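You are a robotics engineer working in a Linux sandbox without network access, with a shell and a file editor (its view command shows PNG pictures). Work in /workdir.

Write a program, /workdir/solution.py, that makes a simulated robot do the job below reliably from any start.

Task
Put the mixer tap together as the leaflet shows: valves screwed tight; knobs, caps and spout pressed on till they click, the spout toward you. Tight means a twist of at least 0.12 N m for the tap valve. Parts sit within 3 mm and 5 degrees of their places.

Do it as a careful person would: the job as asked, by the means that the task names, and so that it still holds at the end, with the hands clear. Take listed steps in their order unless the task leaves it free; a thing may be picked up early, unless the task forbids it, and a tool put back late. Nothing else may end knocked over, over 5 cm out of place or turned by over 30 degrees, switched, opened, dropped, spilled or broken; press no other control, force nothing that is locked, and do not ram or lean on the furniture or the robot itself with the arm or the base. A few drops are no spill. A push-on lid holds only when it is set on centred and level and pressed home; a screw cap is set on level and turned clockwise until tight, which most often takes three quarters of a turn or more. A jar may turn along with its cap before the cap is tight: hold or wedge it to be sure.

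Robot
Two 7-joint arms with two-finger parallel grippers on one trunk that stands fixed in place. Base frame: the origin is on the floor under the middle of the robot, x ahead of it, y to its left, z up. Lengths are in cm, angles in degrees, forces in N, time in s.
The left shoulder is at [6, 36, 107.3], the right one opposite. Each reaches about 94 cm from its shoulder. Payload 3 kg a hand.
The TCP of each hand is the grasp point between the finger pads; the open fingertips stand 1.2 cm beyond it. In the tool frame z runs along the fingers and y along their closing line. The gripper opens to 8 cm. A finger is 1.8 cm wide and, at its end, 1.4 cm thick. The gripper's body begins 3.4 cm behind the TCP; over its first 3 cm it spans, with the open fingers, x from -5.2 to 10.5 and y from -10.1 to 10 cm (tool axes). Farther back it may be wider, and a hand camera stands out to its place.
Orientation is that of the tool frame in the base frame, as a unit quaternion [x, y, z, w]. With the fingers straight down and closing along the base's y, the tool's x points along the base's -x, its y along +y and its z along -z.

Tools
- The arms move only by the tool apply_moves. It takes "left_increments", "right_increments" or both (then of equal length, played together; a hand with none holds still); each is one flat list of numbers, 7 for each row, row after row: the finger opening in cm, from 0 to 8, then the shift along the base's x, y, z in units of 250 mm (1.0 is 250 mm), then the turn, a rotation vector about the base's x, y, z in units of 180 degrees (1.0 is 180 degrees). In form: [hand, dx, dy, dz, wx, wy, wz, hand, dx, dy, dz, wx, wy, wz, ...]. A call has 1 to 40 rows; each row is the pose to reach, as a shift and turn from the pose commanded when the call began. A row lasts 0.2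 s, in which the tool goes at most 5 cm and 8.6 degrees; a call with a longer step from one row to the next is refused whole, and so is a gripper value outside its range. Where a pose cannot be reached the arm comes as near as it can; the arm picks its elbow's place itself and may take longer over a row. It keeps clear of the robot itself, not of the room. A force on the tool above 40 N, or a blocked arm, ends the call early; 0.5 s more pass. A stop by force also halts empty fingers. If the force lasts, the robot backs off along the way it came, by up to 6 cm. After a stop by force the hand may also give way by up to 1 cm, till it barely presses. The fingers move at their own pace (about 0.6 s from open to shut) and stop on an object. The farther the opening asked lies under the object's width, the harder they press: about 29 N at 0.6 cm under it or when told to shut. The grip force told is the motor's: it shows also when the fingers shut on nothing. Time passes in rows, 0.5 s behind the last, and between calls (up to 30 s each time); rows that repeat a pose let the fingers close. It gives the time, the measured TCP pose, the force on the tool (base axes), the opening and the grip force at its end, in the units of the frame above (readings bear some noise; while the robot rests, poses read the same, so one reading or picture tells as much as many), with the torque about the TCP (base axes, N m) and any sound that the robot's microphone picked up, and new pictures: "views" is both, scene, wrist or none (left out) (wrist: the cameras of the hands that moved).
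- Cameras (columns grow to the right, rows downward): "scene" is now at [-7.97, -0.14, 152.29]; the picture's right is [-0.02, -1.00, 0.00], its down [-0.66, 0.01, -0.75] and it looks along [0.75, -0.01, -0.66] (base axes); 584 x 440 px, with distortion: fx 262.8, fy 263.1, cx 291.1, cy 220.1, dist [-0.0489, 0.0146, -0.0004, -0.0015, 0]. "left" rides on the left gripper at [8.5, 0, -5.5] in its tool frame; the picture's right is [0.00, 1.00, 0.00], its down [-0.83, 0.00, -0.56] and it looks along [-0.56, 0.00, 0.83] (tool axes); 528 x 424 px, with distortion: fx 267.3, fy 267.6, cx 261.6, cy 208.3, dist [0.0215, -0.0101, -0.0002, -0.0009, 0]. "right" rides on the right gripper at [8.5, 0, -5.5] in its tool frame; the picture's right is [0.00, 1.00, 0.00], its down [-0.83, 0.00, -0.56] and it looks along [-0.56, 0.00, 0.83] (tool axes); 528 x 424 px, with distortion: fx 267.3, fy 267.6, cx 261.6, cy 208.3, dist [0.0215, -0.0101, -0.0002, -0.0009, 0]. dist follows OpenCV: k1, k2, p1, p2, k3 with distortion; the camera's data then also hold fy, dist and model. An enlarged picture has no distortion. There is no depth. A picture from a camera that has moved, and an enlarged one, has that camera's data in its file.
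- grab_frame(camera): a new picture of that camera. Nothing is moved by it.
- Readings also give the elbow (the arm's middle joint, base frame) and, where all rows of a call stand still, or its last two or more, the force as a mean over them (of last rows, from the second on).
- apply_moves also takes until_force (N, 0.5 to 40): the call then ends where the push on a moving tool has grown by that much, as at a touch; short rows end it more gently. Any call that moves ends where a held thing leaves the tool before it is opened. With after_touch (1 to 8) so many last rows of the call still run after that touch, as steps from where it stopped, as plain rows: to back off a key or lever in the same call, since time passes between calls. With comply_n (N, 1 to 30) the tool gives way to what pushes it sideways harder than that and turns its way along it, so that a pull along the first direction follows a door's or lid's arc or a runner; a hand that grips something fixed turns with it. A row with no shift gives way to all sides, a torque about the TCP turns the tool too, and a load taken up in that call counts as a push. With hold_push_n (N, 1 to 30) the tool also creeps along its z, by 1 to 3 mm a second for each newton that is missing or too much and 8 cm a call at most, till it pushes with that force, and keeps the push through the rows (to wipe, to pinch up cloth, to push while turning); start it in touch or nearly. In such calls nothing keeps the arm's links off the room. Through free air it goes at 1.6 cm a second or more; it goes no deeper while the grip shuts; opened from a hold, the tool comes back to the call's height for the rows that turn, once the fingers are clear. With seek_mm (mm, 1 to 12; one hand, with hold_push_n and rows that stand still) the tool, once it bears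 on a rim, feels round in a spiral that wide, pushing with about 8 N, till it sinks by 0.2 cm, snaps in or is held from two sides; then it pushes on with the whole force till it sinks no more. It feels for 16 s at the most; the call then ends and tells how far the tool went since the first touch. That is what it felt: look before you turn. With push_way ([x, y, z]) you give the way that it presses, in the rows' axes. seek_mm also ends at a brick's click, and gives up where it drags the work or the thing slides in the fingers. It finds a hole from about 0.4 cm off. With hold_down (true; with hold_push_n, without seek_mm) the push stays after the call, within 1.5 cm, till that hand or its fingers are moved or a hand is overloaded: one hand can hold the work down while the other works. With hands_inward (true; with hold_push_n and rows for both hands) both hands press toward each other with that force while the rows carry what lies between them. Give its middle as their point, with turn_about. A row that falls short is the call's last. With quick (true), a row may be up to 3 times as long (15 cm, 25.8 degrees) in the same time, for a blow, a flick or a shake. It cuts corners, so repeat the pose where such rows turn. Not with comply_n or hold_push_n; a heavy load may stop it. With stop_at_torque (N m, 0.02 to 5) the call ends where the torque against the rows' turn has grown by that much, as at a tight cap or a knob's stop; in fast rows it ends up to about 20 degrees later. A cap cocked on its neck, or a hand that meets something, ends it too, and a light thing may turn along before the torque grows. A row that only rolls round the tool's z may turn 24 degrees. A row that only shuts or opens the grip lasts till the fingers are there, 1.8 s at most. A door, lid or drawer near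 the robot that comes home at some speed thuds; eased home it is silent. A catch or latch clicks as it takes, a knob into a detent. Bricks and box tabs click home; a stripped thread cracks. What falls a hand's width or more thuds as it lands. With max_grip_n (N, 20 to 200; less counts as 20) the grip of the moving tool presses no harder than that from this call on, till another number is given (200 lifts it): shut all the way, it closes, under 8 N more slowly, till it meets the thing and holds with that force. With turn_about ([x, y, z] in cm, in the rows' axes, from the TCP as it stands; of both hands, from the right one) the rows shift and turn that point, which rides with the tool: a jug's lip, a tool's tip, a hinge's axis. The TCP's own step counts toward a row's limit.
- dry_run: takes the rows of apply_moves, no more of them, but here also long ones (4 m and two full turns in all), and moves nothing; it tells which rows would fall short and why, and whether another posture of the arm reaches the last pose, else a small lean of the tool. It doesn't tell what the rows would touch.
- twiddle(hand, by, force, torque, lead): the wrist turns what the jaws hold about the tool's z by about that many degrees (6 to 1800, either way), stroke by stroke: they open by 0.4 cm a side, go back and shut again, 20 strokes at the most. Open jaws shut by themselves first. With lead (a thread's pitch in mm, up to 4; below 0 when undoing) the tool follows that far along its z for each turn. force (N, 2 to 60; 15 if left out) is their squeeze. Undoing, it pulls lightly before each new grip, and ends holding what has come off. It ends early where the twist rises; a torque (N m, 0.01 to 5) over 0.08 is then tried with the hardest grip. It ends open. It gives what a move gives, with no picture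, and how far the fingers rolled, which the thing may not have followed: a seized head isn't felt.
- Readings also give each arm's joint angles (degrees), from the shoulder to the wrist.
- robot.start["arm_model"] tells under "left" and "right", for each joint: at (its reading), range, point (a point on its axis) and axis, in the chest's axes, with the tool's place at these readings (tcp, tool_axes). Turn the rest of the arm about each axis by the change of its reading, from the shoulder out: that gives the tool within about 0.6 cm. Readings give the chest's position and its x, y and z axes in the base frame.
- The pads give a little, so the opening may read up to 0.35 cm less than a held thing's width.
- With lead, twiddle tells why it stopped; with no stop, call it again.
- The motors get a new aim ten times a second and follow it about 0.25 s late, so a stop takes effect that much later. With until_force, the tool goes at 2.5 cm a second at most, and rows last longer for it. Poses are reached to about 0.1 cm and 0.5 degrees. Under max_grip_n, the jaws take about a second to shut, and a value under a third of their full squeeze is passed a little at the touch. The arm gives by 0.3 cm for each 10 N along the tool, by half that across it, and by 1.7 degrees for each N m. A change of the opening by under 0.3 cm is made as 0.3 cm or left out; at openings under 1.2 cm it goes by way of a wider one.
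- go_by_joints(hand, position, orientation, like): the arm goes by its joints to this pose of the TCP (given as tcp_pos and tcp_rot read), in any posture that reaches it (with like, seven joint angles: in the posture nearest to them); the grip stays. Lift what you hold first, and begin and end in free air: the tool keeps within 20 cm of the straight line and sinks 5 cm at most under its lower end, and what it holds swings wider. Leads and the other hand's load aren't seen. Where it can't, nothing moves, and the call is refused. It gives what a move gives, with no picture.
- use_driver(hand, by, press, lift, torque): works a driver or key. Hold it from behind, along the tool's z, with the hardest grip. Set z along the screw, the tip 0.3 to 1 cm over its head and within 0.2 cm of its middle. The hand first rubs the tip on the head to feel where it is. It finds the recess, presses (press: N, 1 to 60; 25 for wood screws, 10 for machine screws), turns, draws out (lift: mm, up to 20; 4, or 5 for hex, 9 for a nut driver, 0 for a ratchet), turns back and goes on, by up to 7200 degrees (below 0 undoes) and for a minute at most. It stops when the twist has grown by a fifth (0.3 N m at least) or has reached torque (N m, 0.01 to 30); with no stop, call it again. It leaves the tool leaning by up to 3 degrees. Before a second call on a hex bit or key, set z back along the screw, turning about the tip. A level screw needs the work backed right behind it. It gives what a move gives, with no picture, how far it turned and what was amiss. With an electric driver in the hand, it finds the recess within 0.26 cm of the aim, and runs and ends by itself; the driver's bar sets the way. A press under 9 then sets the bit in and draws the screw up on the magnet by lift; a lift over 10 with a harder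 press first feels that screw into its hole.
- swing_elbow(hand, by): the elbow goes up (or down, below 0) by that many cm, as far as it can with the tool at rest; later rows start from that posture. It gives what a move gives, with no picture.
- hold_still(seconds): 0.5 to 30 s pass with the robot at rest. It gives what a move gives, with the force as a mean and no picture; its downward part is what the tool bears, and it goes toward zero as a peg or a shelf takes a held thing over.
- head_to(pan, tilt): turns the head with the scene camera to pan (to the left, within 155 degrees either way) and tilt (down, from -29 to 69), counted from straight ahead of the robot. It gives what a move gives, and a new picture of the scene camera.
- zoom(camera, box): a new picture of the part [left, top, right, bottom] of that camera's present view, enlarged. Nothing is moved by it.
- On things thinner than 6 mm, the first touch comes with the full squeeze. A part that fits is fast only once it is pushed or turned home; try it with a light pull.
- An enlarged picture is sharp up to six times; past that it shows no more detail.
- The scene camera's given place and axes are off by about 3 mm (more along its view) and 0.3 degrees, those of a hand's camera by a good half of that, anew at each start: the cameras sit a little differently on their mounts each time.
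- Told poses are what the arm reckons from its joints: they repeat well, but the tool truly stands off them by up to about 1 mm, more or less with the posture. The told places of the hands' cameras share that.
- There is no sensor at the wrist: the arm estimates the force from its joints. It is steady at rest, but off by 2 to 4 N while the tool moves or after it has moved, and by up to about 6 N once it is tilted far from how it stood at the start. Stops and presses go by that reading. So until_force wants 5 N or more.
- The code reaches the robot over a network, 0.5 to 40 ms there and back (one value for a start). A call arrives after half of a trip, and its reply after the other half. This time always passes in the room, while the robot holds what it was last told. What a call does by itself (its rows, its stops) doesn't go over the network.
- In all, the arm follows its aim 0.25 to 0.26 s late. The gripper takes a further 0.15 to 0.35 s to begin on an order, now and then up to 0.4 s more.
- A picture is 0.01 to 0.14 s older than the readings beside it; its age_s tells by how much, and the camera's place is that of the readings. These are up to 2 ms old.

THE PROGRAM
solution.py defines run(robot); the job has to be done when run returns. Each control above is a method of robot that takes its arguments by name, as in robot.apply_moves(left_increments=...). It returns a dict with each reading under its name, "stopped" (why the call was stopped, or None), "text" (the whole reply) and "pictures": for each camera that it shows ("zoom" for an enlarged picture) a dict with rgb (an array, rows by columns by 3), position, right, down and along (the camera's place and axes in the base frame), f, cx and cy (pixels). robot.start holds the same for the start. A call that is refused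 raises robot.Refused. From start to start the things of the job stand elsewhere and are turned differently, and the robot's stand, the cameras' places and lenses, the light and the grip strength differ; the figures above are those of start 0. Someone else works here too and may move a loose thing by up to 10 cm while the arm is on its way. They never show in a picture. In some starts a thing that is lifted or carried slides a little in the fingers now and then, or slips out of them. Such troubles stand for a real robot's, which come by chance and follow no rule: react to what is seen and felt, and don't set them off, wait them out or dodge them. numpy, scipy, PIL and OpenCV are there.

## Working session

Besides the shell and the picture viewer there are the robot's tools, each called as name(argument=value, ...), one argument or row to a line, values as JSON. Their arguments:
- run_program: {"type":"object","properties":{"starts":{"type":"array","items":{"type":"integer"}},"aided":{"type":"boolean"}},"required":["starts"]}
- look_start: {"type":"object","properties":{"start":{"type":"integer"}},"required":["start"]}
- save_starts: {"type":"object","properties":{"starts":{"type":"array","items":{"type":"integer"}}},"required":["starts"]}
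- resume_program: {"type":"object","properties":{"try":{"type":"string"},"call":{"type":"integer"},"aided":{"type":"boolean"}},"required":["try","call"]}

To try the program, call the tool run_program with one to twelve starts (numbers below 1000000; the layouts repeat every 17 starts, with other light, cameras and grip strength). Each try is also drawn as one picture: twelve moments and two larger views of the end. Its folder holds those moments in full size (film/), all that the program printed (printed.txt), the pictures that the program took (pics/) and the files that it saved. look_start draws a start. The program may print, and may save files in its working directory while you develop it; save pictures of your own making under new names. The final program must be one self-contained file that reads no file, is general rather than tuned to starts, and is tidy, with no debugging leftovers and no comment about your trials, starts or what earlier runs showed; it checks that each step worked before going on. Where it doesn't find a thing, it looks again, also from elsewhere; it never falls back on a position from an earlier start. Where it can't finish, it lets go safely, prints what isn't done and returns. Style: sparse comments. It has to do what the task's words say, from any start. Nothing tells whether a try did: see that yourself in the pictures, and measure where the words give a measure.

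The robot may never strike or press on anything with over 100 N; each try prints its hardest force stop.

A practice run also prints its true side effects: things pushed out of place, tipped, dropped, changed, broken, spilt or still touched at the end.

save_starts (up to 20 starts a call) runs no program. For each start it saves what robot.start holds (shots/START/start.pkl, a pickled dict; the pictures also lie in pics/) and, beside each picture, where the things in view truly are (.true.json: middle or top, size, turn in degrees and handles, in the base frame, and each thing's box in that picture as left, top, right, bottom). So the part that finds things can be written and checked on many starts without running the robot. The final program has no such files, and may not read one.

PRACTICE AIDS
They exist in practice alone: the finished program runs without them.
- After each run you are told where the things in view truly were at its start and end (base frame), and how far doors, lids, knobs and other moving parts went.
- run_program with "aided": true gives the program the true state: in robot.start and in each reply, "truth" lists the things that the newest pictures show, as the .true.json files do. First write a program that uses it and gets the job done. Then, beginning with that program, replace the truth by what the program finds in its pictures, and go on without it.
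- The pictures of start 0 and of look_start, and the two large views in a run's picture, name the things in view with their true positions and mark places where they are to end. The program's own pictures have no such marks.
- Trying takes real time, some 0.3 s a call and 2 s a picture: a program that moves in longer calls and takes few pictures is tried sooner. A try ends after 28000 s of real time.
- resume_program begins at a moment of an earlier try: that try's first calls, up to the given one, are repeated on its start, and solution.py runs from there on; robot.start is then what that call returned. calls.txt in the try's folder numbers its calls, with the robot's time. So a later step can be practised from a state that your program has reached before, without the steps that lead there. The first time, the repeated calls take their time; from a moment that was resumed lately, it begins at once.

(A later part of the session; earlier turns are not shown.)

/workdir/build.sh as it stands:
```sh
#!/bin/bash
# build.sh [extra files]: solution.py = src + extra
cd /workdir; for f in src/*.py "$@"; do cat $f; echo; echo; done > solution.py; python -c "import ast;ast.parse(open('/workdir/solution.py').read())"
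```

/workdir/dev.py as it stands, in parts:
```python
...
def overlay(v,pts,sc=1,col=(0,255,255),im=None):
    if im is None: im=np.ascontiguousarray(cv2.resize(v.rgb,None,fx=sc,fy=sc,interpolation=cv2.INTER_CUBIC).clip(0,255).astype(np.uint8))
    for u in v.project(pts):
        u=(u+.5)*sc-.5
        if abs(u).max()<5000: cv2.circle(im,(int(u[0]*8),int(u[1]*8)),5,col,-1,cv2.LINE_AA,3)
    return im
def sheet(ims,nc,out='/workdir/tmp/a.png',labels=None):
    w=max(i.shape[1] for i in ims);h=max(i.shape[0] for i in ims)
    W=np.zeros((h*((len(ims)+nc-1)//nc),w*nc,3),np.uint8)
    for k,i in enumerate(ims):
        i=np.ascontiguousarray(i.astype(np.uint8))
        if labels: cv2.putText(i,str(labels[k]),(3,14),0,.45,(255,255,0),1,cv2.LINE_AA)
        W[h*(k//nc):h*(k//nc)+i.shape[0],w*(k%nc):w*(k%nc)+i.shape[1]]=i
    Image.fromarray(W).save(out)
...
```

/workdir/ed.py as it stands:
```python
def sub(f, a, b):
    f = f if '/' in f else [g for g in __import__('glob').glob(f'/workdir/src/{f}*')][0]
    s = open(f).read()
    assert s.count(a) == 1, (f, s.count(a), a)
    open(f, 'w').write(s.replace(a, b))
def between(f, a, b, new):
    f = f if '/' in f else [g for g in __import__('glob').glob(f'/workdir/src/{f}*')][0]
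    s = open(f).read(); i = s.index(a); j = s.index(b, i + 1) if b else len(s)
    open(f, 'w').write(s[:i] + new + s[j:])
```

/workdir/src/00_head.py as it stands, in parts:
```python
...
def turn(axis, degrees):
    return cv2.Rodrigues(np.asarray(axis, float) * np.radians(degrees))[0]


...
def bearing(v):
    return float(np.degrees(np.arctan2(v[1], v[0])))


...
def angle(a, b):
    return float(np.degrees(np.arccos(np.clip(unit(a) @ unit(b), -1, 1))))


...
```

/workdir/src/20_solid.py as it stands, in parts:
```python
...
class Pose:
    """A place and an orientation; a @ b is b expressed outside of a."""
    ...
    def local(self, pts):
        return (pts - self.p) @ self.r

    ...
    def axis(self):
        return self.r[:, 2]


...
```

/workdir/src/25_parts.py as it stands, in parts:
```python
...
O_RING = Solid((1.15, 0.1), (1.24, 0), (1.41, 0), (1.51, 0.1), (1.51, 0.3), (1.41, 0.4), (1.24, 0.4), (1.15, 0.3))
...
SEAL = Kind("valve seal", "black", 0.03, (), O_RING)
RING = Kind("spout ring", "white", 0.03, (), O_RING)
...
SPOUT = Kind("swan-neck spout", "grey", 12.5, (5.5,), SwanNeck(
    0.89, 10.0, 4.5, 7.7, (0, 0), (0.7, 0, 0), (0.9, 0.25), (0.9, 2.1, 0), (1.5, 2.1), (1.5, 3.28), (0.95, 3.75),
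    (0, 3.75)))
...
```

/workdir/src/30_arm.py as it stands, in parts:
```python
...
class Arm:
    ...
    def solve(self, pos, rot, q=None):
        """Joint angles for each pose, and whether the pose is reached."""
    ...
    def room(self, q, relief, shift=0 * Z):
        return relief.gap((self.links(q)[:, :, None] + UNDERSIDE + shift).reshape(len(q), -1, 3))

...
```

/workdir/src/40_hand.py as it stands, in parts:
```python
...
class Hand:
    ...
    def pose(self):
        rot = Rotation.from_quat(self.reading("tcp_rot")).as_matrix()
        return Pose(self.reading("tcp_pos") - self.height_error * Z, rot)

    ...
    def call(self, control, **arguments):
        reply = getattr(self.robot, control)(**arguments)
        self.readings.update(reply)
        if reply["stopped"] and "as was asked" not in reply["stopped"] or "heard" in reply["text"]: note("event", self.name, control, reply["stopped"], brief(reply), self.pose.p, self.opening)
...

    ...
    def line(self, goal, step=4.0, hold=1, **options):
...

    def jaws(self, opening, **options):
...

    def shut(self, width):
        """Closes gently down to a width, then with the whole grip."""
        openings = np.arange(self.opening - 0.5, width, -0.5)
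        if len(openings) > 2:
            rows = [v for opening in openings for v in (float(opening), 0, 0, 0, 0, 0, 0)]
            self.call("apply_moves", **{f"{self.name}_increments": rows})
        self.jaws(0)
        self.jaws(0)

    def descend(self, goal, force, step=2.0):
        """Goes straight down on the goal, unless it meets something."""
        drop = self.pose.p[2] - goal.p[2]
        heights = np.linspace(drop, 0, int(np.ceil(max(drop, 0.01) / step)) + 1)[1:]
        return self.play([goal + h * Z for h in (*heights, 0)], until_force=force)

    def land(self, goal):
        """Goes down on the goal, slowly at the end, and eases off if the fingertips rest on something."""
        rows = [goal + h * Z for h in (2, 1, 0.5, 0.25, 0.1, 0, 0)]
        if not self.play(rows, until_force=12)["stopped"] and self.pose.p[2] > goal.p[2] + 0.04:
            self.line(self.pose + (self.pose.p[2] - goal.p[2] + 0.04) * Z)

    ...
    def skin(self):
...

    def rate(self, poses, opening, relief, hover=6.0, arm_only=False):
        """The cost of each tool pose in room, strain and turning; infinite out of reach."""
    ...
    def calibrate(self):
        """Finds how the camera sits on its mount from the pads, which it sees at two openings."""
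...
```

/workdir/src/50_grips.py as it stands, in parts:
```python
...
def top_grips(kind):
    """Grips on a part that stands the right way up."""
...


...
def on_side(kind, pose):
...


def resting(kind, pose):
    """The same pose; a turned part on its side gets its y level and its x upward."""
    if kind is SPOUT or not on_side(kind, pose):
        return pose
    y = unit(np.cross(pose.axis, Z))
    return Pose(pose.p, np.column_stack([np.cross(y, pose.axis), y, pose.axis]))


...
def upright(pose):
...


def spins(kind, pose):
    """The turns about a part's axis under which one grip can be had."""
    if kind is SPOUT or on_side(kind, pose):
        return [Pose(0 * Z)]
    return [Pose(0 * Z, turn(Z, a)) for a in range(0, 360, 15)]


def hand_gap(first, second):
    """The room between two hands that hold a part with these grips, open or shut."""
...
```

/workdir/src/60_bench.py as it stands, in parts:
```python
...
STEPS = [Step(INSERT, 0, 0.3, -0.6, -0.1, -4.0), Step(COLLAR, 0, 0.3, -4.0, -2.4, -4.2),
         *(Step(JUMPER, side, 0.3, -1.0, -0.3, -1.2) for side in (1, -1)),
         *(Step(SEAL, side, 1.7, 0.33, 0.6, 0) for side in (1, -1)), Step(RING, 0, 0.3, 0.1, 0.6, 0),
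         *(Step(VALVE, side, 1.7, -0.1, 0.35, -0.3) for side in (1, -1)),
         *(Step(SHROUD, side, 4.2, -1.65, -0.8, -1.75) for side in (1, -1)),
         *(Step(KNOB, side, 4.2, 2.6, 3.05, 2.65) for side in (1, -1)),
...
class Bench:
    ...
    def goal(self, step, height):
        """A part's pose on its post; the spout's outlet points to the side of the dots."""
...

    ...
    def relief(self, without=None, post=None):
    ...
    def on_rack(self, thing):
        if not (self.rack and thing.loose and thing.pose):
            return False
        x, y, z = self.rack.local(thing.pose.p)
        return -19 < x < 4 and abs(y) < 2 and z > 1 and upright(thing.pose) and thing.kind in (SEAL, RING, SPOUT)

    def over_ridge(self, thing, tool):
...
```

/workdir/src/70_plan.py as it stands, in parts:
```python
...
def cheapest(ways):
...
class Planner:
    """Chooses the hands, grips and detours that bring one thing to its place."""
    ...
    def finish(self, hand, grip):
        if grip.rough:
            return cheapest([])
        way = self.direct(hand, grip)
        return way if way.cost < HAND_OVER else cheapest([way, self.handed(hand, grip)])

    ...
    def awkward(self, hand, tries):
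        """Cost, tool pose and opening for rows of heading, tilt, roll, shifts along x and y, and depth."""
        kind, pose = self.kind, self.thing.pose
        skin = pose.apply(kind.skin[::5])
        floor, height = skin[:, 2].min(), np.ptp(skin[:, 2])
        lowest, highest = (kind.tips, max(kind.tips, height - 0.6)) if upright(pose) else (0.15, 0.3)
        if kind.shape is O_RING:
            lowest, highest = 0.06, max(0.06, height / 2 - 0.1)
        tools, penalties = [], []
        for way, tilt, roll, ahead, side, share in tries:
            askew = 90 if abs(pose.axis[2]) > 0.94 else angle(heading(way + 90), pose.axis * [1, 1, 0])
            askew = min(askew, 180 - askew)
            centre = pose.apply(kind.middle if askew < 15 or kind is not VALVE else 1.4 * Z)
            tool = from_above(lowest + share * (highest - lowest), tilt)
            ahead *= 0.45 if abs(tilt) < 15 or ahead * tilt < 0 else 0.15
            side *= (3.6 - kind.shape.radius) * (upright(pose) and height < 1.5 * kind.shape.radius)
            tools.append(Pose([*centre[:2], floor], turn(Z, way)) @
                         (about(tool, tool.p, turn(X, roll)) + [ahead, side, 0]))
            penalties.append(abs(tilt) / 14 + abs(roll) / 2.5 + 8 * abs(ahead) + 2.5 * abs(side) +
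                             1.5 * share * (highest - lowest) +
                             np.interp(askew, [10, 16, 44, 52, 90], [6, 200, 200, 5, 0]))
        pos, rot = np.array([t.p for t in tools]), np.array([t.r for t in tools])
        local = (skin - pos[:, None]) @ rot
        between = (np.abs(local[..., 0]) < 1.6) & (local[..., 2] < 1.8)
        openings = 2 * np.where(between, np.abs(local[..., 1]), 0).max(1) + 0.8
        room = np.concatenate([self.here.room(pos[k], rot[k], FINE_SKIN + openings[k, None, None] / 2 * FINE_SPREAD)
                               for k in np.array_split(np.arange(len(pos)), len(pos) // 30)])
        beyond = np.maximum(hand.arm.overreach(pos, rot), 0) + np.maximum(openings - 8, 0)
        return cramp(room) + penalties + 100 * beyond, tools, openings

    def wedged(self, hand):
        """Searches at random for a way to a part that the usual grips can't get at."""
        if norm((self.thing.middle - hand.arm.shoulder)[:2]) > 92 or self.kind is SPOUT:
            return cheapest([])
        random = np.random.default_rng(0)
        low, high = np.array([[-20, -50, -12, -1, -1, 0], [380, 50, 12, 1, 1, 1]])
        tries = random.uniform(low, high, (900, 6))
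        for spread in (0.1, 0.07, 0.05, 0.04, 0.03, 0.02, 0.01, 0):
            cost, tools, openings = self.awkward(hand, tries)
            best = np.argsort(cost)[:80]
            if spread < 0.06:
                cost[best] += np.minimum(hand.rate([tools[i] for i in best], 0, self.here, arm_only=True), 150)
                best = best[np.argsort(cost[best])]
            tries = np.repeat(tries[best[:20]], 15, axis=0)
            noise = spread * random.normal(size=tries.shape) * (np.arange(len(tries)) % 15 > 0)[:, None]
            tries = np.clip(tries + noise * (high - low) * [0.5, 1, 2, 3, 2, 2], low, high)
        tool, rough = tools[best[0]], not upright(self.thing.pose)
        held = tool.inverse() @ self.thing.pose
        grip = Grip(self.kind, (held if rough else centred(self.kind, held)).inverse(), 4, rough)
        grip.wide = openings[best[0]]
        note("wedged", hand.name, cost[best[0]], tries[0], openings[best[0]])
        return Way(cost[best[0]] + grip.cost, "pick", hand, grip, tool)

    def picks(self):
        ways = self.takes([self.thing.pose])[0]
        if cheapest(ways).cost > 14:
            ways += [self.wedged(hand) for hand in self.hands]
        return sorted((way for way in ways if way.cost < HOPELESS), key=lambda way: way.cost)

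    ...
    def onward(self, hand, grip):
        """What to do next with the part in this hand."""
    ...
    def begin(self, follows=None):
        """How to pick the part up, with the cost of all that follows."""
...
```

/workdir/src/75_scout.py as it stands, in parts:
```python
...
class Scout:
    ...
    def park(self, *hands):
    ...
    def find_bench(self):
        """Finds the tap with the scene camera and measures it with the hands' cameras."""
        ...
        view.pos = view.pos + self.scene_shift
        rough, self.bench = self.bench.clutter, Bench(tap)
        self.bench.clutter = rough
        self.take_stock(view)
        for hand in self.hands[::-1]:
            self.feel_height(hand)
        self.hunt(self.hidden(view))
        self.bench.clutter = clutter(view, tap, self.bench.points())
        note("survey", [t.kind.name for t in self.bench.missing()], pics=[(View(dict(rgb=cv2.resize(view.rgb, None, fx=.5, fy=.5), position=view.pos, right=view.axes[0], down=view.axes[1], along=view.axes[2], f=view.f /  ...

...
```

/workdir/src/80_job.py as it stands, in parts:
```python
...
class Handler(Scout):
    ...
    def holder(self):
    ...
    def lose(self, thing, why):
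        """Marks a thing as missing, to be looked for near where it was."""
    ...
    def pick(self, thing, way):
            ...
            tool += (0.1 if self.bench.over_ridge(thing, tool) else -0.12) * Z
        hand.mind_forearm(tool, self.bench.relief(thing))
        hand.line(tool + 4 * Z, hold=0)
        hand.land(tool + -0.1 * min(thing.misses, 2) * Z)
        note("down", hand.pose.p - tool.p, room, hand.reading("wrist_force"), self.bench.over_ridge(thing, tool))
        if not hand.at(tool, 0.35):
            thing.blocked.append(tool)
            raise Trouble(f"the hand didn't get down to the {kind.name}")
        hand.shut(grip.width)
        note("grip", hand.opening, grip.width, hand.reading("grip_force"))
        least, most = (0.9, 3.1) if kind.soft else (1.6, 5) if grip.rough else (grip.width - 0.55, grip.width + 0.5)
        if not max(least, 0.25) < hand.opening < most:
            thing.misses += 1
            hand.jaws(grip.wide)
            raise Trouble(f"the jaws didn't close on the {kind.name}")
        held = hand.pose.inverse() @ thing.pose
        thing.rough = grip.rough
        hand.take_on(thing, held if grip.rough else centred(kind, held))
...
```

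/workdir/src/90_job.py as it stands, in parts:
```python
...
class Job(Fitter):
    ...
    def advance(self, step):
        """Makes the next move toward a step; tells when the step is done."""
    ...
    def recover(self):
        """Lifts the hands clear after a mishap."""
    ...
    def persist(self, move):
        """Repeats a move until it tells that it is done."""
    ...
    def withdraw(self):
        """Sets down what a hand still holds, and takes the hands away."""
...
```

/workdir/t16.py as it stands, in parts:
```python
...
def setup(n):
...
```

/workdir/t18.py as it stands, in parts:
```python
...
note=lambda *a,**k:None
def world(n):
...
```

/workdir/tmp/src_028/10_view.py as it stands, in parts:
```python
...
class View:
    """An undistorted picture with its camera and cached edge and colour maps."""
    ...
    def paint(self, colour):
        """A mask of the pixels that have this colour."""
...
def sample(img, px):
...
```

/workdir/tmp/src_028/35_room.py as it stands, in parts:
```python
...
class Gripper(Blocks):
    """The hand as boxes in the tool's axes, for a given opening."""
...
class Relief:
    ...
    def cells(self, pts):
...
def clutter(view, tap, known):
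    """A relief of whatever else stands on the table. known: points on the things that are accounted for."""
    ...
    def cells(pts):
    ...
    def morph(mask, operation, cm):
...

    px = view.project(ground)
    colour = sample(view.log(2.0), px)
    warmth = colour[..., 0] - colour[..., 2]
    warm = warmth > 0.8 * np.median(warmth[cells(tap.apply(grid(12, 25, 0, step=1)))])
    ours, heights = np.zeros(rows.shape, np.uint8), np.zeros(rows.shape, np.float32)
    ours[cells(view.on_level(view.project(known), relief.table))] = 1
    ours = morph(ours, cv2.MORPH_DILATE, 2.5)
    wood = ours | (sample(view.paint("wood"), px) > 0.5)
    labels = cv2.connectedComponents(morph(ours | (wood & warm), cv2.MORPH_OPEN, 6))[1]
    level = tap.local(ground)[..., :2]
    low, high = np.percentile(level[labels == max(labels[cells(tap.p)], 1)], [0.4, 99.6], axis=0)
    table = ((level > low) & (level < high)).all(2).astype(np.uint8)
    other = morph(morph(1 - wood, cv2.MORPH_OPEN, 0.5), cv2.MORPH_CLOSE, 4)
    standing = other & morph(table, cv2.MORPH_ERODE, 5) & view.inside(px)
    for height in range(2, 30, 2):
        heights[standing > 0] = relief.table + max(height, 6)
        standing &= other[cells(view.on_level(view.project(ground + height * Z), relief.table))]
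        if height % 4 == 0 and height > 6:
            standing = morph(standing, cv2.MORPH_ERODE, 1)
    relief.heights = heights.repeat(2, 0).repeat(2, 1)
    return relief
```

View /workdir/tmp/a.png

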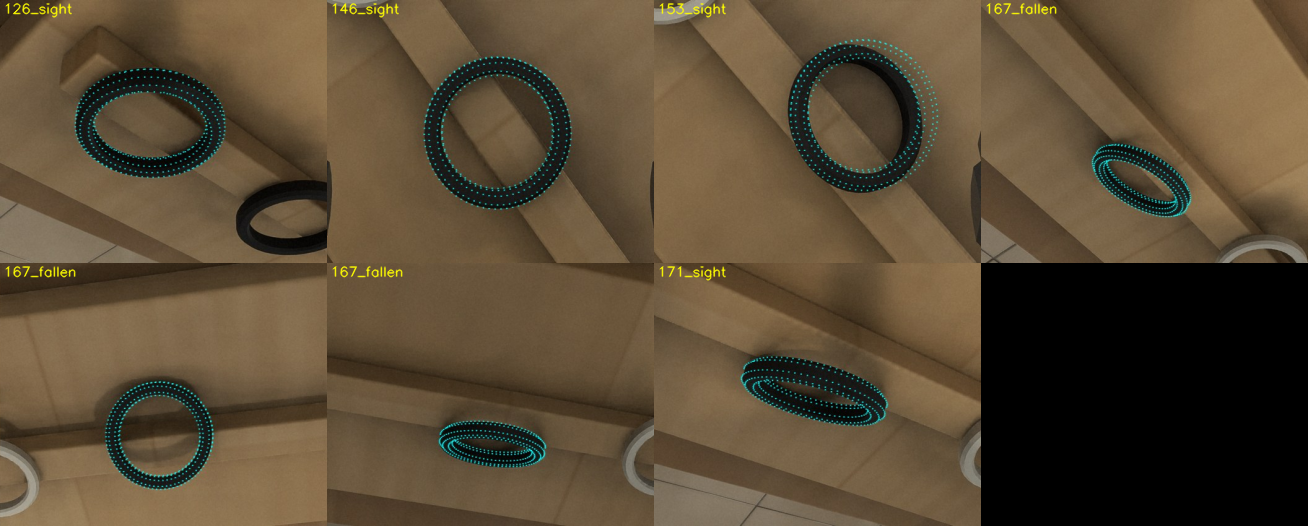

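```bash
cd /workdir && cat > tmp/p5.py <<'E'
import sys; sys.path.insert(0,'/workdir')
from t18 import *
n=int(sys.argv[1])
b,hs=world(n)
for s in STEPS[:4]:
    c=[t for t in b.things if t.kind is s.kind and t.loose]; t=c[0]; t.step=s; t.pose=b.goal(s,s.home)
s=STEPS[4]
print(b.rack.p,bearing(b.rack.r[:,0]))
for t in [t for t in b.things if t.kind.shape is O_RING]:
  p=Planner(b,hs,s,t); print(t.kind.name,t.pose.p)
  for h in hs:
    for g in top_grips(t.kind):
      for a in (0,180):
        tool=t.pose@Pose(0*Z,turn(Z,a))@g.pose
        q,ok=h.arm.solve(tool.p[None],tool.r[None])
        if ok[0]: print('  ',h.name,a,round(g.tilt*np.sign(g.pose.axis[0])),q[0].round(),'arm',h.arm.room(q,p.here),'hand',p.here.room(tool.p[None],tool.r[None],Gripper(g.wide).skin()),'rate',h.rate([tool],g.wide,p.here).round(1),round(g.cost,1))
rel=p.here
im=np.clip((rel.heights-74)*8,0,255).astype(np.uint8); im=cv2.applyColorMap(im,cv2.COLORMAP_JET); cv2.imwrite('tmp/a.png',im.transpose(1,0,2)[::-1,::-1][100:700,300:1200])
E
timeout 300 python tmp/p5.py 9
```

```text
[ 86.706 -36.87   74.   ] -2.5224092258545943
valve seal [ 71.8 -36.2  76.2]
   right 0 0 [ -0.  44.   0. 100.   0.  36.   2.] arm [3.] hand [-0.421] rate [162.] 0.0
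   right 180 0 [  -0.   44.    0.  100.    0.   36. -178.] arm [3.] hand [-0.421] rate [162.6] 0.0
   right 0 -6 [-0. 46.  0. 95.  0. 45.  2.] arm [3.] hand [-0.414] rate [160.9] 0.8
   right 180 -6 [  -0.   42.   -0.  105.   -0.   27. -177.] arm [3.] hand [-0.433] rate [164.5] 0.8
   right 0 6 [ -0.  42.  -0. 105.  -0.  27.   3.] arm [3.] hand [-0.433] rate [163.9] 0.8
   right 180 6 [  -0.   46.    0.   95.    0.   45. -178.] arm [3.] hand [-0.414] rate [161.5] 0.8
   right 0 -12 [-0. 49.  0. 88.  0. 55.  2.] arm [3.] hand [-0.374] rate [154.8] 2.2
   right 180 -12 [   0.   41.   -0.  109.   -1.   17. -177.] arm [3.] hand [-0.439] rate [165.3] 2.2
   right 0 12 [  0.  41.  -0. 109.  -1.  17.   3.] arm [3.] hand [-0.439] rate [164.7] 2.2
   right 180 12 [  -0.   49.    0.   88.    0.   55. -178.] arm [3.] hand [-0.374] rate [155.4] 2.2
   right 0 -20 [-0. 53.  0. 78.  1. 68.  2.] arm [3.] hand [-0.344] rate [150.4] 4.8
   right 180 -20 [   1.   41.   -1.  114.   -2.    5. -176.] arm [3.] hand [-0.44] rate [165.5] 4.8
   right 0 20 [  1.  41.  -1. 114.  -2.   5.   4.] arm [3.] hand [-0.44] rate [164.9] 4.8
   right 180 20 [  -0.   53.    0.   78.    1.   68. -178.] arm [3.] hand [-0.344] rate [151.] 4.8
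   right 0 -27 [-1. 60.  0. 66.  1. 81.  2.] arm [2.] hand [-0.347] rate [150.8] 7.6
   right 180 -27 [   2.   42.   -2.  117.   -1.   -6. -176.] arm [3.] hand [-0.457] rate [168.] 7.6
   right 0 -34 [-1. 69.  0. 49.  1. 95.  2.] arm [0.5] hand [-0.342] rate [150.] 10.7
   right 180 -34 [   3.   44.   -3.  119.    1.  -17. -177.] arm [3.] hand [-0.48] rate [171.6] 10.7
   right 180 -41 [   3.   47.   -2.  120.    3.  -28. -179.] arm [3.] hand [-0.471] rate [174.] 14.2
valve seal [ 76.8 -36.4  76.2]
   right 0 0 [-0. 51.  0. 86.  0. 43.  2.] arm [3.] hand [-0.233] rate [133.7] 0.0
   right 180 0 [  -0.   51.    0.   86.    0.   43. -178.] arm [3.] hand [-0.494] rate [173.7] 0.0
   right 0 -6 [-0. 54.  0. 79.  0. 53.  2.] arm [3.] hand [-0.144] rate [120.3] 0.8
   right 180 -6 [  -0.   49.   -0.   92.   -0.   33. -177.] arm [3.] hand [-0.413] rate [161.4] 0.8
   right 0 6 [-0. 49. -0. 92. -0. 33.  3.] arm [3.] hand [-0.232] rate [133.4] 0.8
   right 180 6 [  -0.   54.    0.   79.    0.   53. -178.] arm [3.] hand [-0.546] rate [181.4] 0.8
   right 0 -12 [-0. 58.  0. 70.  0. 64.  2.] arm [3.] hand [-0.147] rate [120.7] 2.2
   right 180 -12 [  -0.   48.   -0.   97.   -1.   24. -177.] arm [3.] hand [-0.303] rate [144.7] 2.2
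   right 0 12 [-0. 48. -0. 97. -1. 24.  3.] arm [3.] hand [-0.234] rate [133.8] 2.2
   right 180 12 [  -0.   58.    0.   70.    0.   64. -178.] arm [3.] hand [-0.636] rate [195.] 2.2
   right 0 -20 [-1. 66.  0. 55.  1. 79.  2.] arm [1.5] hand [-0.182] rate [126.] 4.8
   right 180 -20 [   0.   47.   -1.  102.   -1.   11. -176.] arm [3.] hand [-0.266] rate [139.2] 4.8
   right 0 20 [  0.  47.  -1. 102.  -1.  11.   4.] arm [3.] hand [-0.266] rate [138.6] 4.8
   right 180 20 [  -1.   66.    0.   55.    1.   79. -178.] arm [1.5] hand [-0.8] rate [219.7] 4.8
   right 180 -27 [   1.   47.   -2.  106.   -1.    0. -176.] arm [3.] hand [-0.337] rate [150.] 7.6
   right 180 -34 [   2.   49.   -3.  108.    0.  -11. -176.] arm [2.] hand [-0.397] rate [158.9] 10.7
   right 180 -41 [   3.   51.   -3.  109.    2.  -21. -178.] arm [2.] hand [-0.46] rate [169.5] 14.2
spout ring [ 81.8 -36.7  76.2]
   right 0 0 [-1. 61.  0. 67.  0. 52.  2.] arm [3.] hand [-0.531] rate [178.6] 0.0
   right 180 0 [  -1.   61.    0.   67.    0.   52. -178.] arm [3.] hand [-0.966] rate [244.8] 0.0
   right 0 -6 [-1. 66.  0. 56.  0. 64.  2.] arm [2.] hand [-0.62] rate [192.1] 0.3
   right 180 -6 [  -0.   58.   -0.   75.   -0.   41. -178.] arm [3.] hand [-0.832] rate [224.5] 0.3
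   right 0 6 [-0. 58. -0. 75. -0. 41.  2.] arm [3.] hand [-0.417] rate [161.3] 0.3
   right 180 6 [  -1.   66.    0.   56.    0.   64. -178.] arm [2.] hand [-1.079] rate [261.9] 0.3
   right 0 -12 [-1. 78.  0. 34.  0. 80.  2.] arm [2.] hand [-0.723] rate [210.5] 0.8
   right 180 -12 [  -0.   56.   -0.   81.   -1.   31. -177.] arm [3.] hand [-0.708] rate [205.9] 0.8
   right 0 12 [-0. 56. -0. 81. -1. 31.  3.] arm [3.] hand [-0.276] rate [140.2] 0.8
   right 180 12 [  -1.   78.    0.   34.    0.   80. -178.] arm [2.] hand [-1.207] rate [284.1] 0.8
   right 180 -20 [  -0.   54.   -0.   88.   -1.   18. -177.] arm [3.] hand [-0.558] rate [183.3] 1.7
   right 0 20 [-0. 54. -0. 88. -1. 18.  3.] arm [3.] hand [-0.223] rate [132.1] 1.7
   right 180 -27 [   0.   54.   -1.   92.   -2.    7. -176.] arm [3.] hand [-0.446] rate [166.3] 2.7
   right 180 -34 [   1.   54.   -2.   95.   -1.   -4. -176.] arm [2.] hand [-0.376] rate [155.8] 3.8
   right 180 -41 [   2.   56.   -3.   97.    1.  -14. -177.] arm [2.] hand [-0.336] rate [149.8] 5.0
```

View /workdir/tmp/a.png

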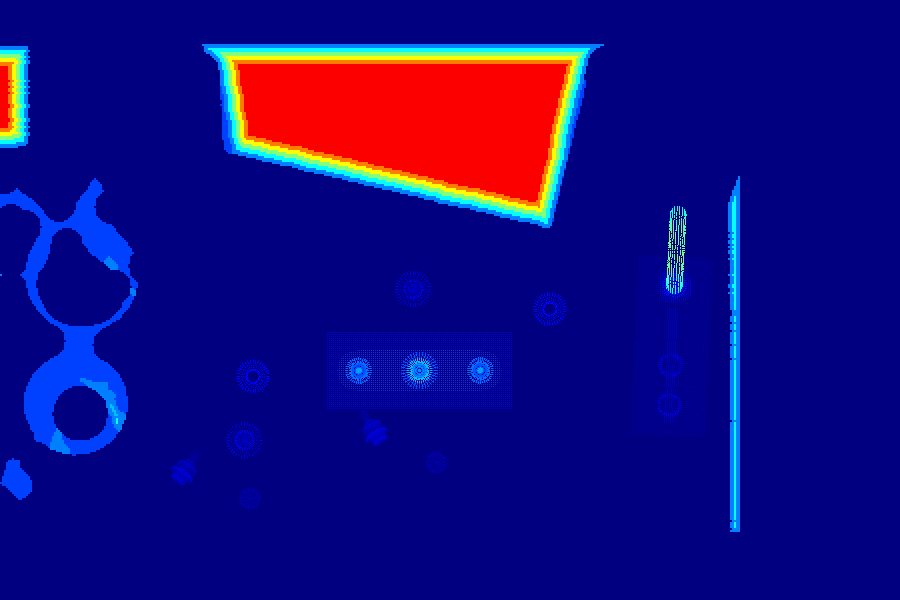

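```bash
cd /workdir
python - <<'E'
from ed import *
sub('40','''goal.p[2] + 0.04:
            self.line(self.pose + (self.pose.p[2] - goal.p[2] + 0.04) * Z)''','''goal.p[2] + 0.1:
            self.line(self.pose + (self.pose.p[2] - goal.p[2]) * Z)''')
sub('35','''    wood = ours | (sample(view.paint("wood"), px) > 0.5)
    labels = cv2.connectedComponents(morph(ours | (wood & warm), cv2.MORPH_OPEN, 6))[1]
    level = tap.local(ground)[..., :2]
    low, high = np.percentile(level[labels == max(labels[cells(tap.p)], 1)], [0.4, 99.6], axis=0)
''','''    wood = sample(view.paint("wood"), px) > 0.5
    labels = cv2.connectedComponents(morph(ours | (wood & warm), cv2.MORPH_OPEN, 6))[1]
    level = tap.local(ground)[..., :2]
    low, high = np.percentile(level[(labels == max(labels[cells(tap.p)], 1)) & (ours == 0)], [0.4, 99.6], axis=0)
''')
sub('35','morph(morph(1 - wood, cv2','morph(morph(1 - (ours | wood), cv2')
E
cat > tmp/p6.py <<'E'
import sys; sys.path.insert(0,'/workdir')
from t18 import *
ims=[]
for n in range(17):
    b,hs=world(n); rel=b.relief()
    im=np.clip((cv2.dilate(rel.heights,np.ones((3,3)))-74)*9+20*(rel.heights>0),0,255).astype(np.uint8); im=cv2.applyColorMap(im,cv2.COLORMAP_JET)[...,::-1]
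    ims.append(cv2.resize(im.transpose(1,0,2)[::-1,::-1],None,fx=.235,fy=.235,interpolation=cv2.INTER_AREA))
sheet(ims,5,labels=list(range(17)))
E
timeout 500 python tmp/p6.py
```

```text
(no output)
```

View /workdir/tmp/a.png

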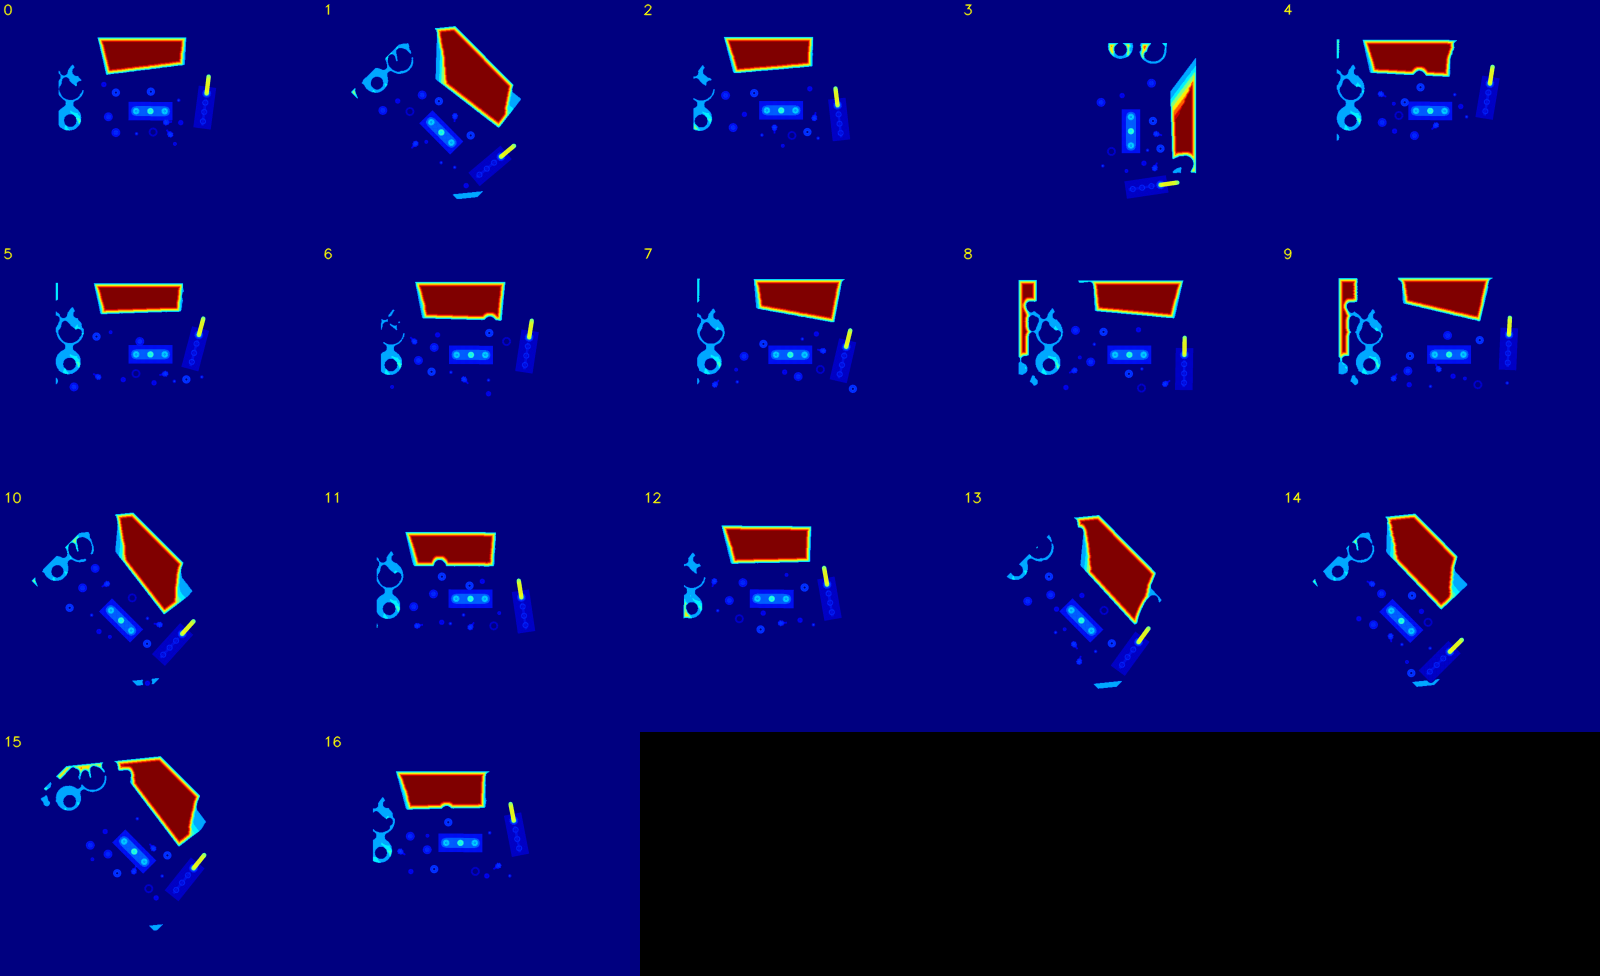

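```bash
cd /workdir && cat > tmp/p7.py <<'E'
import sys; sys.path.insert(0,'/workdir')
from t18 import *
d,T,v,tap=setup(14); b,hs=world(14)
yy,xx=np.nonzero(b.clutter.heights[::4,::4]>0); P=np.c_[xx*.5+5,yy*.5-85,0*xx+74]
im=overlay(v,P[P[:,0]<45],0.5); im2=cv2.imread(glob.glob('runs/035_start14/n*_survey.jpg')[0])[...,::-1]
sheet([im,im2],2)
E
timeout 500 python tmp/p7.py
```

```text
(no output)
```

View /workdir/tmp/a.png

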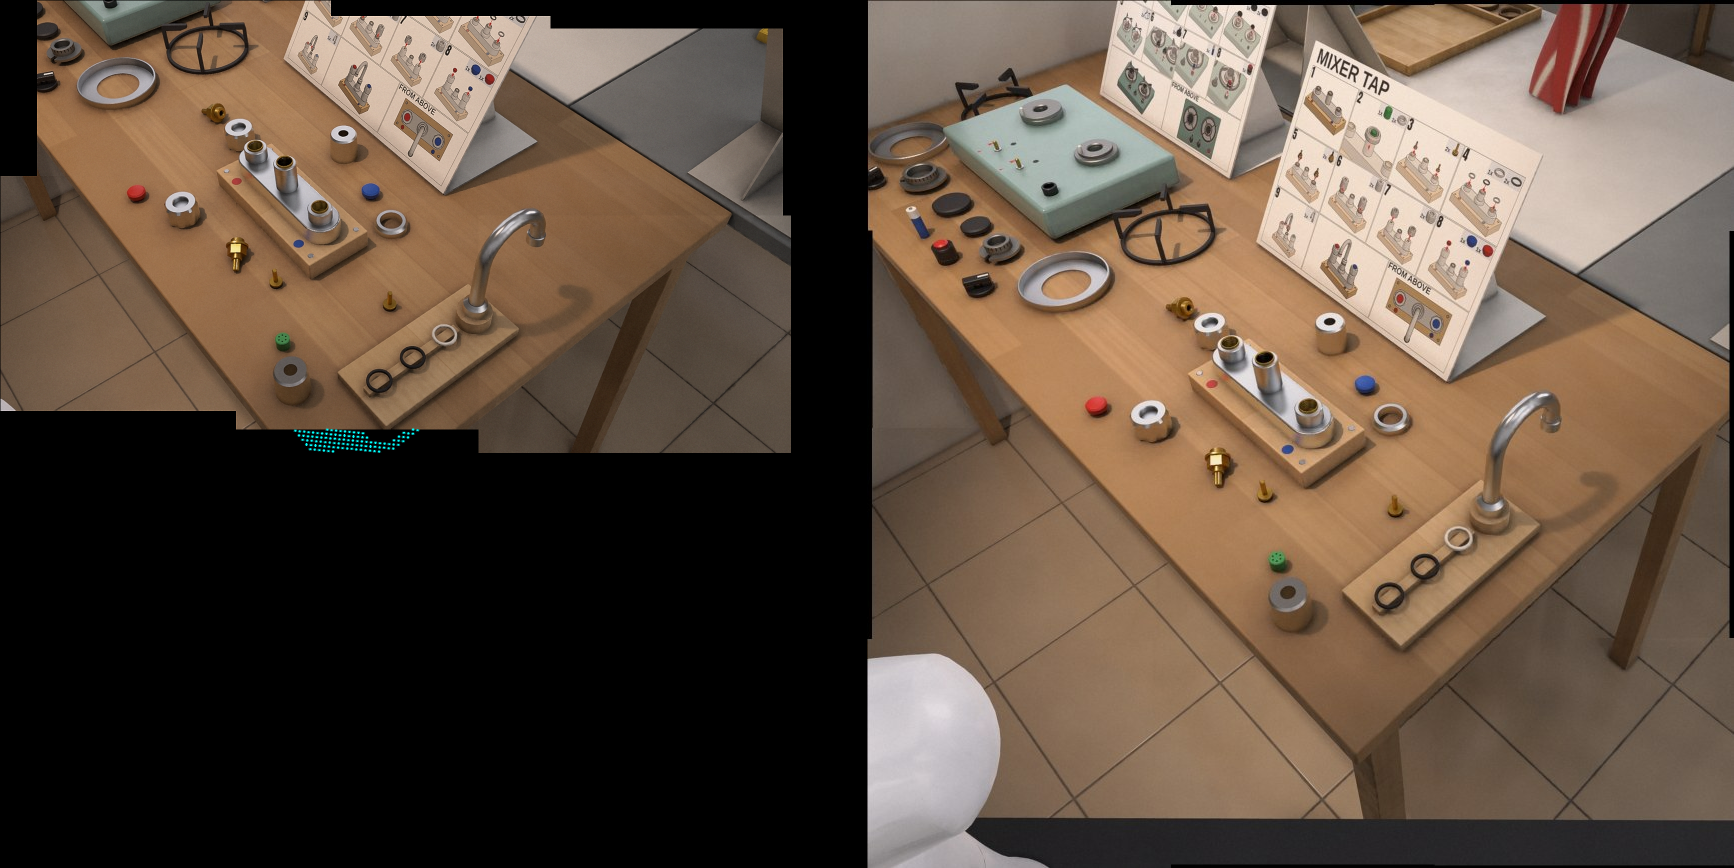

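```bash
cd /workdir && cat x7.py | head -30; python - <<'E'
from ed import *
sub('50','''def resting(kind, pose):
    """The same pose; a turned part on its side gets its y level and its x upward."""
    if kind is SPOUT or not on_side(kind, pose):
        return pose
''','''def leaning(kind, pose):
    return kind.shape is O_RING and abs(pose.axis[2]) < 0.99


def resting(kind, pose):
    """The same pose; a turned part that lies or leans gets its y level and its x upward."""
    if kind is SPOUT or not (on_side(kind, pose) or leaning(kind, pose)):
        return pose
''')
sub('50','''range(0, 360, 15)]


def hand_gap''','''range(0, 360, 180 if leaning(kind, pose) else 15)]


def hand_gap''')
between('40','    def shut(self, width):','    def descend','''    def shut(self, width):
        """Closes gently down to a width, then with the whole grip."""
        openings = np.arange(self.opening - 0.4, width, -0.4)
        if len(openings):
            rows = [v for opening in openings for v in (float(opening), 0, 0, 0, 0, 0, 0)]
            self.call("apply_moves", **{f"{self.name}_increments": rows})
        self.jaws(0)
        self.jaws(0)

''')
sub('80','''        hand.shut(grip.width)
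        note("grip"''','''        hand.shut(grip.width * (0.5 if kind.soft else 1))
        note("grip"''')
sub('70','''        if kind.shape is O_RING:
            lowest, highest = 0.06, max(0.06, height / 2 - 0.1)
''','')
sub('70','''> 92 or self.kind is SPOUT:
            return cheapest([])''','''> 92:
            return cheapest([])''')
sub('70','''        if cheapest(ways).cost > 14:
''','''        if cheapest(ways).cost > 14 and self.kind not in (SEAL, RING, SPOUT):
''')
sub('60','''        return -19 < x < 4 and abs(y) < 2 and z > 1 and upright(thing.pose) and thing.kind in (SEAL, RING, SPOUT)
''','''        if thing.kind is SPOUT:
            return abs(x) < 4 and abs(y) < 2 and z > 1 and upright(thing.pose)
        return thing.kind.shape is O_RING and -19 < x < 0 and abs(y) < 2 and z > 1.9 and thing.pose.axis[2] > 0.99
''')
sub('75','''        note("survey",''','''        note("clutter", pics=[(View(dict(rgb=cv2.resize(view.rgb, None, fx=.25, fy=.25, interpolation=cv2.INTER_AREA), position=view.pos, right=view.axes[0], down=view.axes[1], along=view.axes[2], f=view.f / 4, cx=view.c[0] / 4, cy=view.c[1] / 4)), np.array([[x + 5, y - 85, tap.p[2]] for y, x in np.argwhere(self.bench.clutter.heights[::8, ::8] > 0)]).reshape(-1, 3))])
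        note("survey",''')
E
cat > tmp/p5.py <<'E'
import sys; sys.path.insert(0,'/workdir')
from t18 import *
for n in map(int,sys.argv[1:]):
  b,hs=world(n); out=[]
  for s in STEPS[:4]:
    c=[t for t in b.things if t.kind is s.kind and t.loose]; t=c[0]; t.step=s; t.pose=b.goal(s,s.home)
  for s in STEPS[4:7]:
    c=[(Planner(b,hs,s,t),t) for t in b.things if t.kind is s.kind and t.loose]; c=[(p.begin(),p,t) for p,t in c]; w,p,t=min(c,key=lambda x:x[0].cost)
    o=p.onward(w.hand,w.grip)
    out.append(f'{w.cost:.0f}{w.hand.name[0]} t{w.grip.tilt:.0f} skew{90-angle(w.tool.r[:,1],b.rack.r[:,0]):.0f} {o.action}')
    t.step=s; t.pose=b.goal(s,s.home)
  print(n,out,flush=True)
E
(timeout 500 python tmp/p5.py 0 1 2 3 4 5 6 7 8 > tmp/o1.txt 2>&1 &) ; timeout 500 python tmp/p5.py 9 10 11 12 13 14 15 16 > tmp/o2.txt 2>&1; sleep 25; cat tmp/o1.txt tmp/o2.txt
```

```text
import pickle
def truth_of(job, kind, near):
    T = [t for t in job.robot.grab_frame(camera="scene")['truth'] if t['name'] == kind.name]
    return min(T, key=lambda t: norm(np.array(t['centre']) - near)) if T else None
def run(robot):
    job = Job(robot); rng = np.random.default_rng(int(abs(robot.start['left_tcp_pos'][1]) * 100))
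    for hand in job.hands:
        hand.calibrate(); hand.grip = 8.0
    job.park(*job.hands); job.find_bench(); b = job.bench; out = []
    for thing in [b.things[i] for i in (0, 1, 2, 9, 10, 11, 12, 13, 14, 15)]:
        try:
            for _ in range(3):
                if job.holder(): break
                way = cheapest(job.planner(thing).picks())
                if way.hand is None or way.cost > 20: break
                job.pick(thing, way)
            hand = job.holder()
            if not hand: continue
            spots = b.free_spots(thing, 6); h = 20 if thing.kind is SPOUT else 11
            tools = [Pose(s + h * Z, turn(Z, a) @ turn(Y, t) @ DOWN) for s in spots for a in range(-90, 91, 30) for t in (rng.uniform(30, 85),)]
            cost = hand.rate(tools, 8, b.relief(), 0) + rng.uniform(0, 1, len(tools))
            job.go(hand, tools[cost.argmin()]); p0 = (hand.pose @ thing.held).apply(thing.kind.middle)
            hand.jaws(hand.opening + 1.5); hand.jaws(hand.grip); hand.load = thing.held = thing.pose = None
            job.park(hand)
            t = truth_of(job, thing.kind, p0)
            note("dropped", thing.kind.name, p0, t)
            if t is None: continue
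            c = np.array(t['centre'], float); views = []
            b.clutter.add(c + grid(2.2, 2.2, 2, step=0.25))
            for slant, ways in ((0, range(0, 360, 30)), (30, range(0, 360, 30))):
0 ['12r t0 skew0 set down', '3r t0 skew0 fit', '12r t6 skew-30 fit']
1 ['3l t0 skew0 fit', '3l t0 skew0 fit', '11l t6 skew30 fit']
2 ['9l t12 skew0 fit', '4r t0 skew0 fit', '13r t12 skew-30 fit']
3 ['3l t0 skew0 fit', '3l t0 skew0 fit', '12l t12 skew30 fit']
4 ['11r t0 skew0 set down', '3r t0 skew0 fit', '14r t12 skew30 fit']
5 ['12r t0 skew0 set down', '3r t0 skew0 fit', '13r t12 skew-30 fit']
9 ['4r t0 skew0 fit', '3r t0 skew0 fit', '12r t12 skew-30 fit']
10 ['3l t0 skew0 fit', '3l t0 skew0 fit', '8r t12 skew-30 fit']
11 ['12r t0 skew0 set down', '3r t0 skew0 fit', '16r t6 skew-30 fit']
12 ['10l t12 skew0 fit', '6r t6 skew0 fit', '23r t6 skew-30 set down']
13 ['3l t0 skew0 fit', '3l t0 skew0 fit', '8r t12 skew-30 fit']
14 ['3l t0 skew0 fit', '6l t0 skew0 fit', '8r t12 skew-30 fit']
15 ['3l t0 skew0 fit', '3l t0 skew0 fit', '8l t12 skew30 fit']
16 ['12r t0 skew0 set down', '4r t0 skew0 fit', '13r t12 skew-30 fit']
```

```bash
cd /workdir && cat > x9.py <<'E'
def run(robot):
    job = Job(robot); rng = np.random.default_rng(int(abs(robot.start['left_tcp_pos'][1]) * 100))
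    for hand in job.hands:
        hand.calibrate(); hand.grip = 8.0
    job.park(*job.hands); job.find_bench(); b = job.bench; job.clue = b.tap.p
    for step, mode in zip(STEPS[4:7], rng.permutation(['lean', 'lean', 'edge', 'drop'])):
        try:
            job.persist(lambda: job.holder() or job.advance(step))
            hand = job.holder(); thing = hand.load
            inward = b.rack.r[:, 1] * np.sign(b.rack.r[:, 1] @ (b.tap.p - b.rack.p))
            shift = dict(lean=inward * rng.uniform(0.6, 1.1) - 2.6 * Z, edge=inward * rng.uniform(4.9, 5.4) - 3.2 * Z, drop=inward * rng.uniform(0.1, 0.5))[mode]
            hand.line(hand.pose + shift * [1, 1, 0]); hand.line(hand.pose + shift * Z)
            note("mode", mode, thing.kind.name)
            if mode != 'drop':
                for o in (2.2, 2.8, 3.7): hand.jaws(max(o, hand.opening))
            try: job.lose(thing, 'was dropped')
            except Trouble: pass
            hand.jaws(4.5); job.recover()
            job.persist(lambda: job.advance(step))
        except Trouble as t:
            print('failed', t); break
    job.withdraw()
E
./build.sh x9.py
```

```text
(no output)
```

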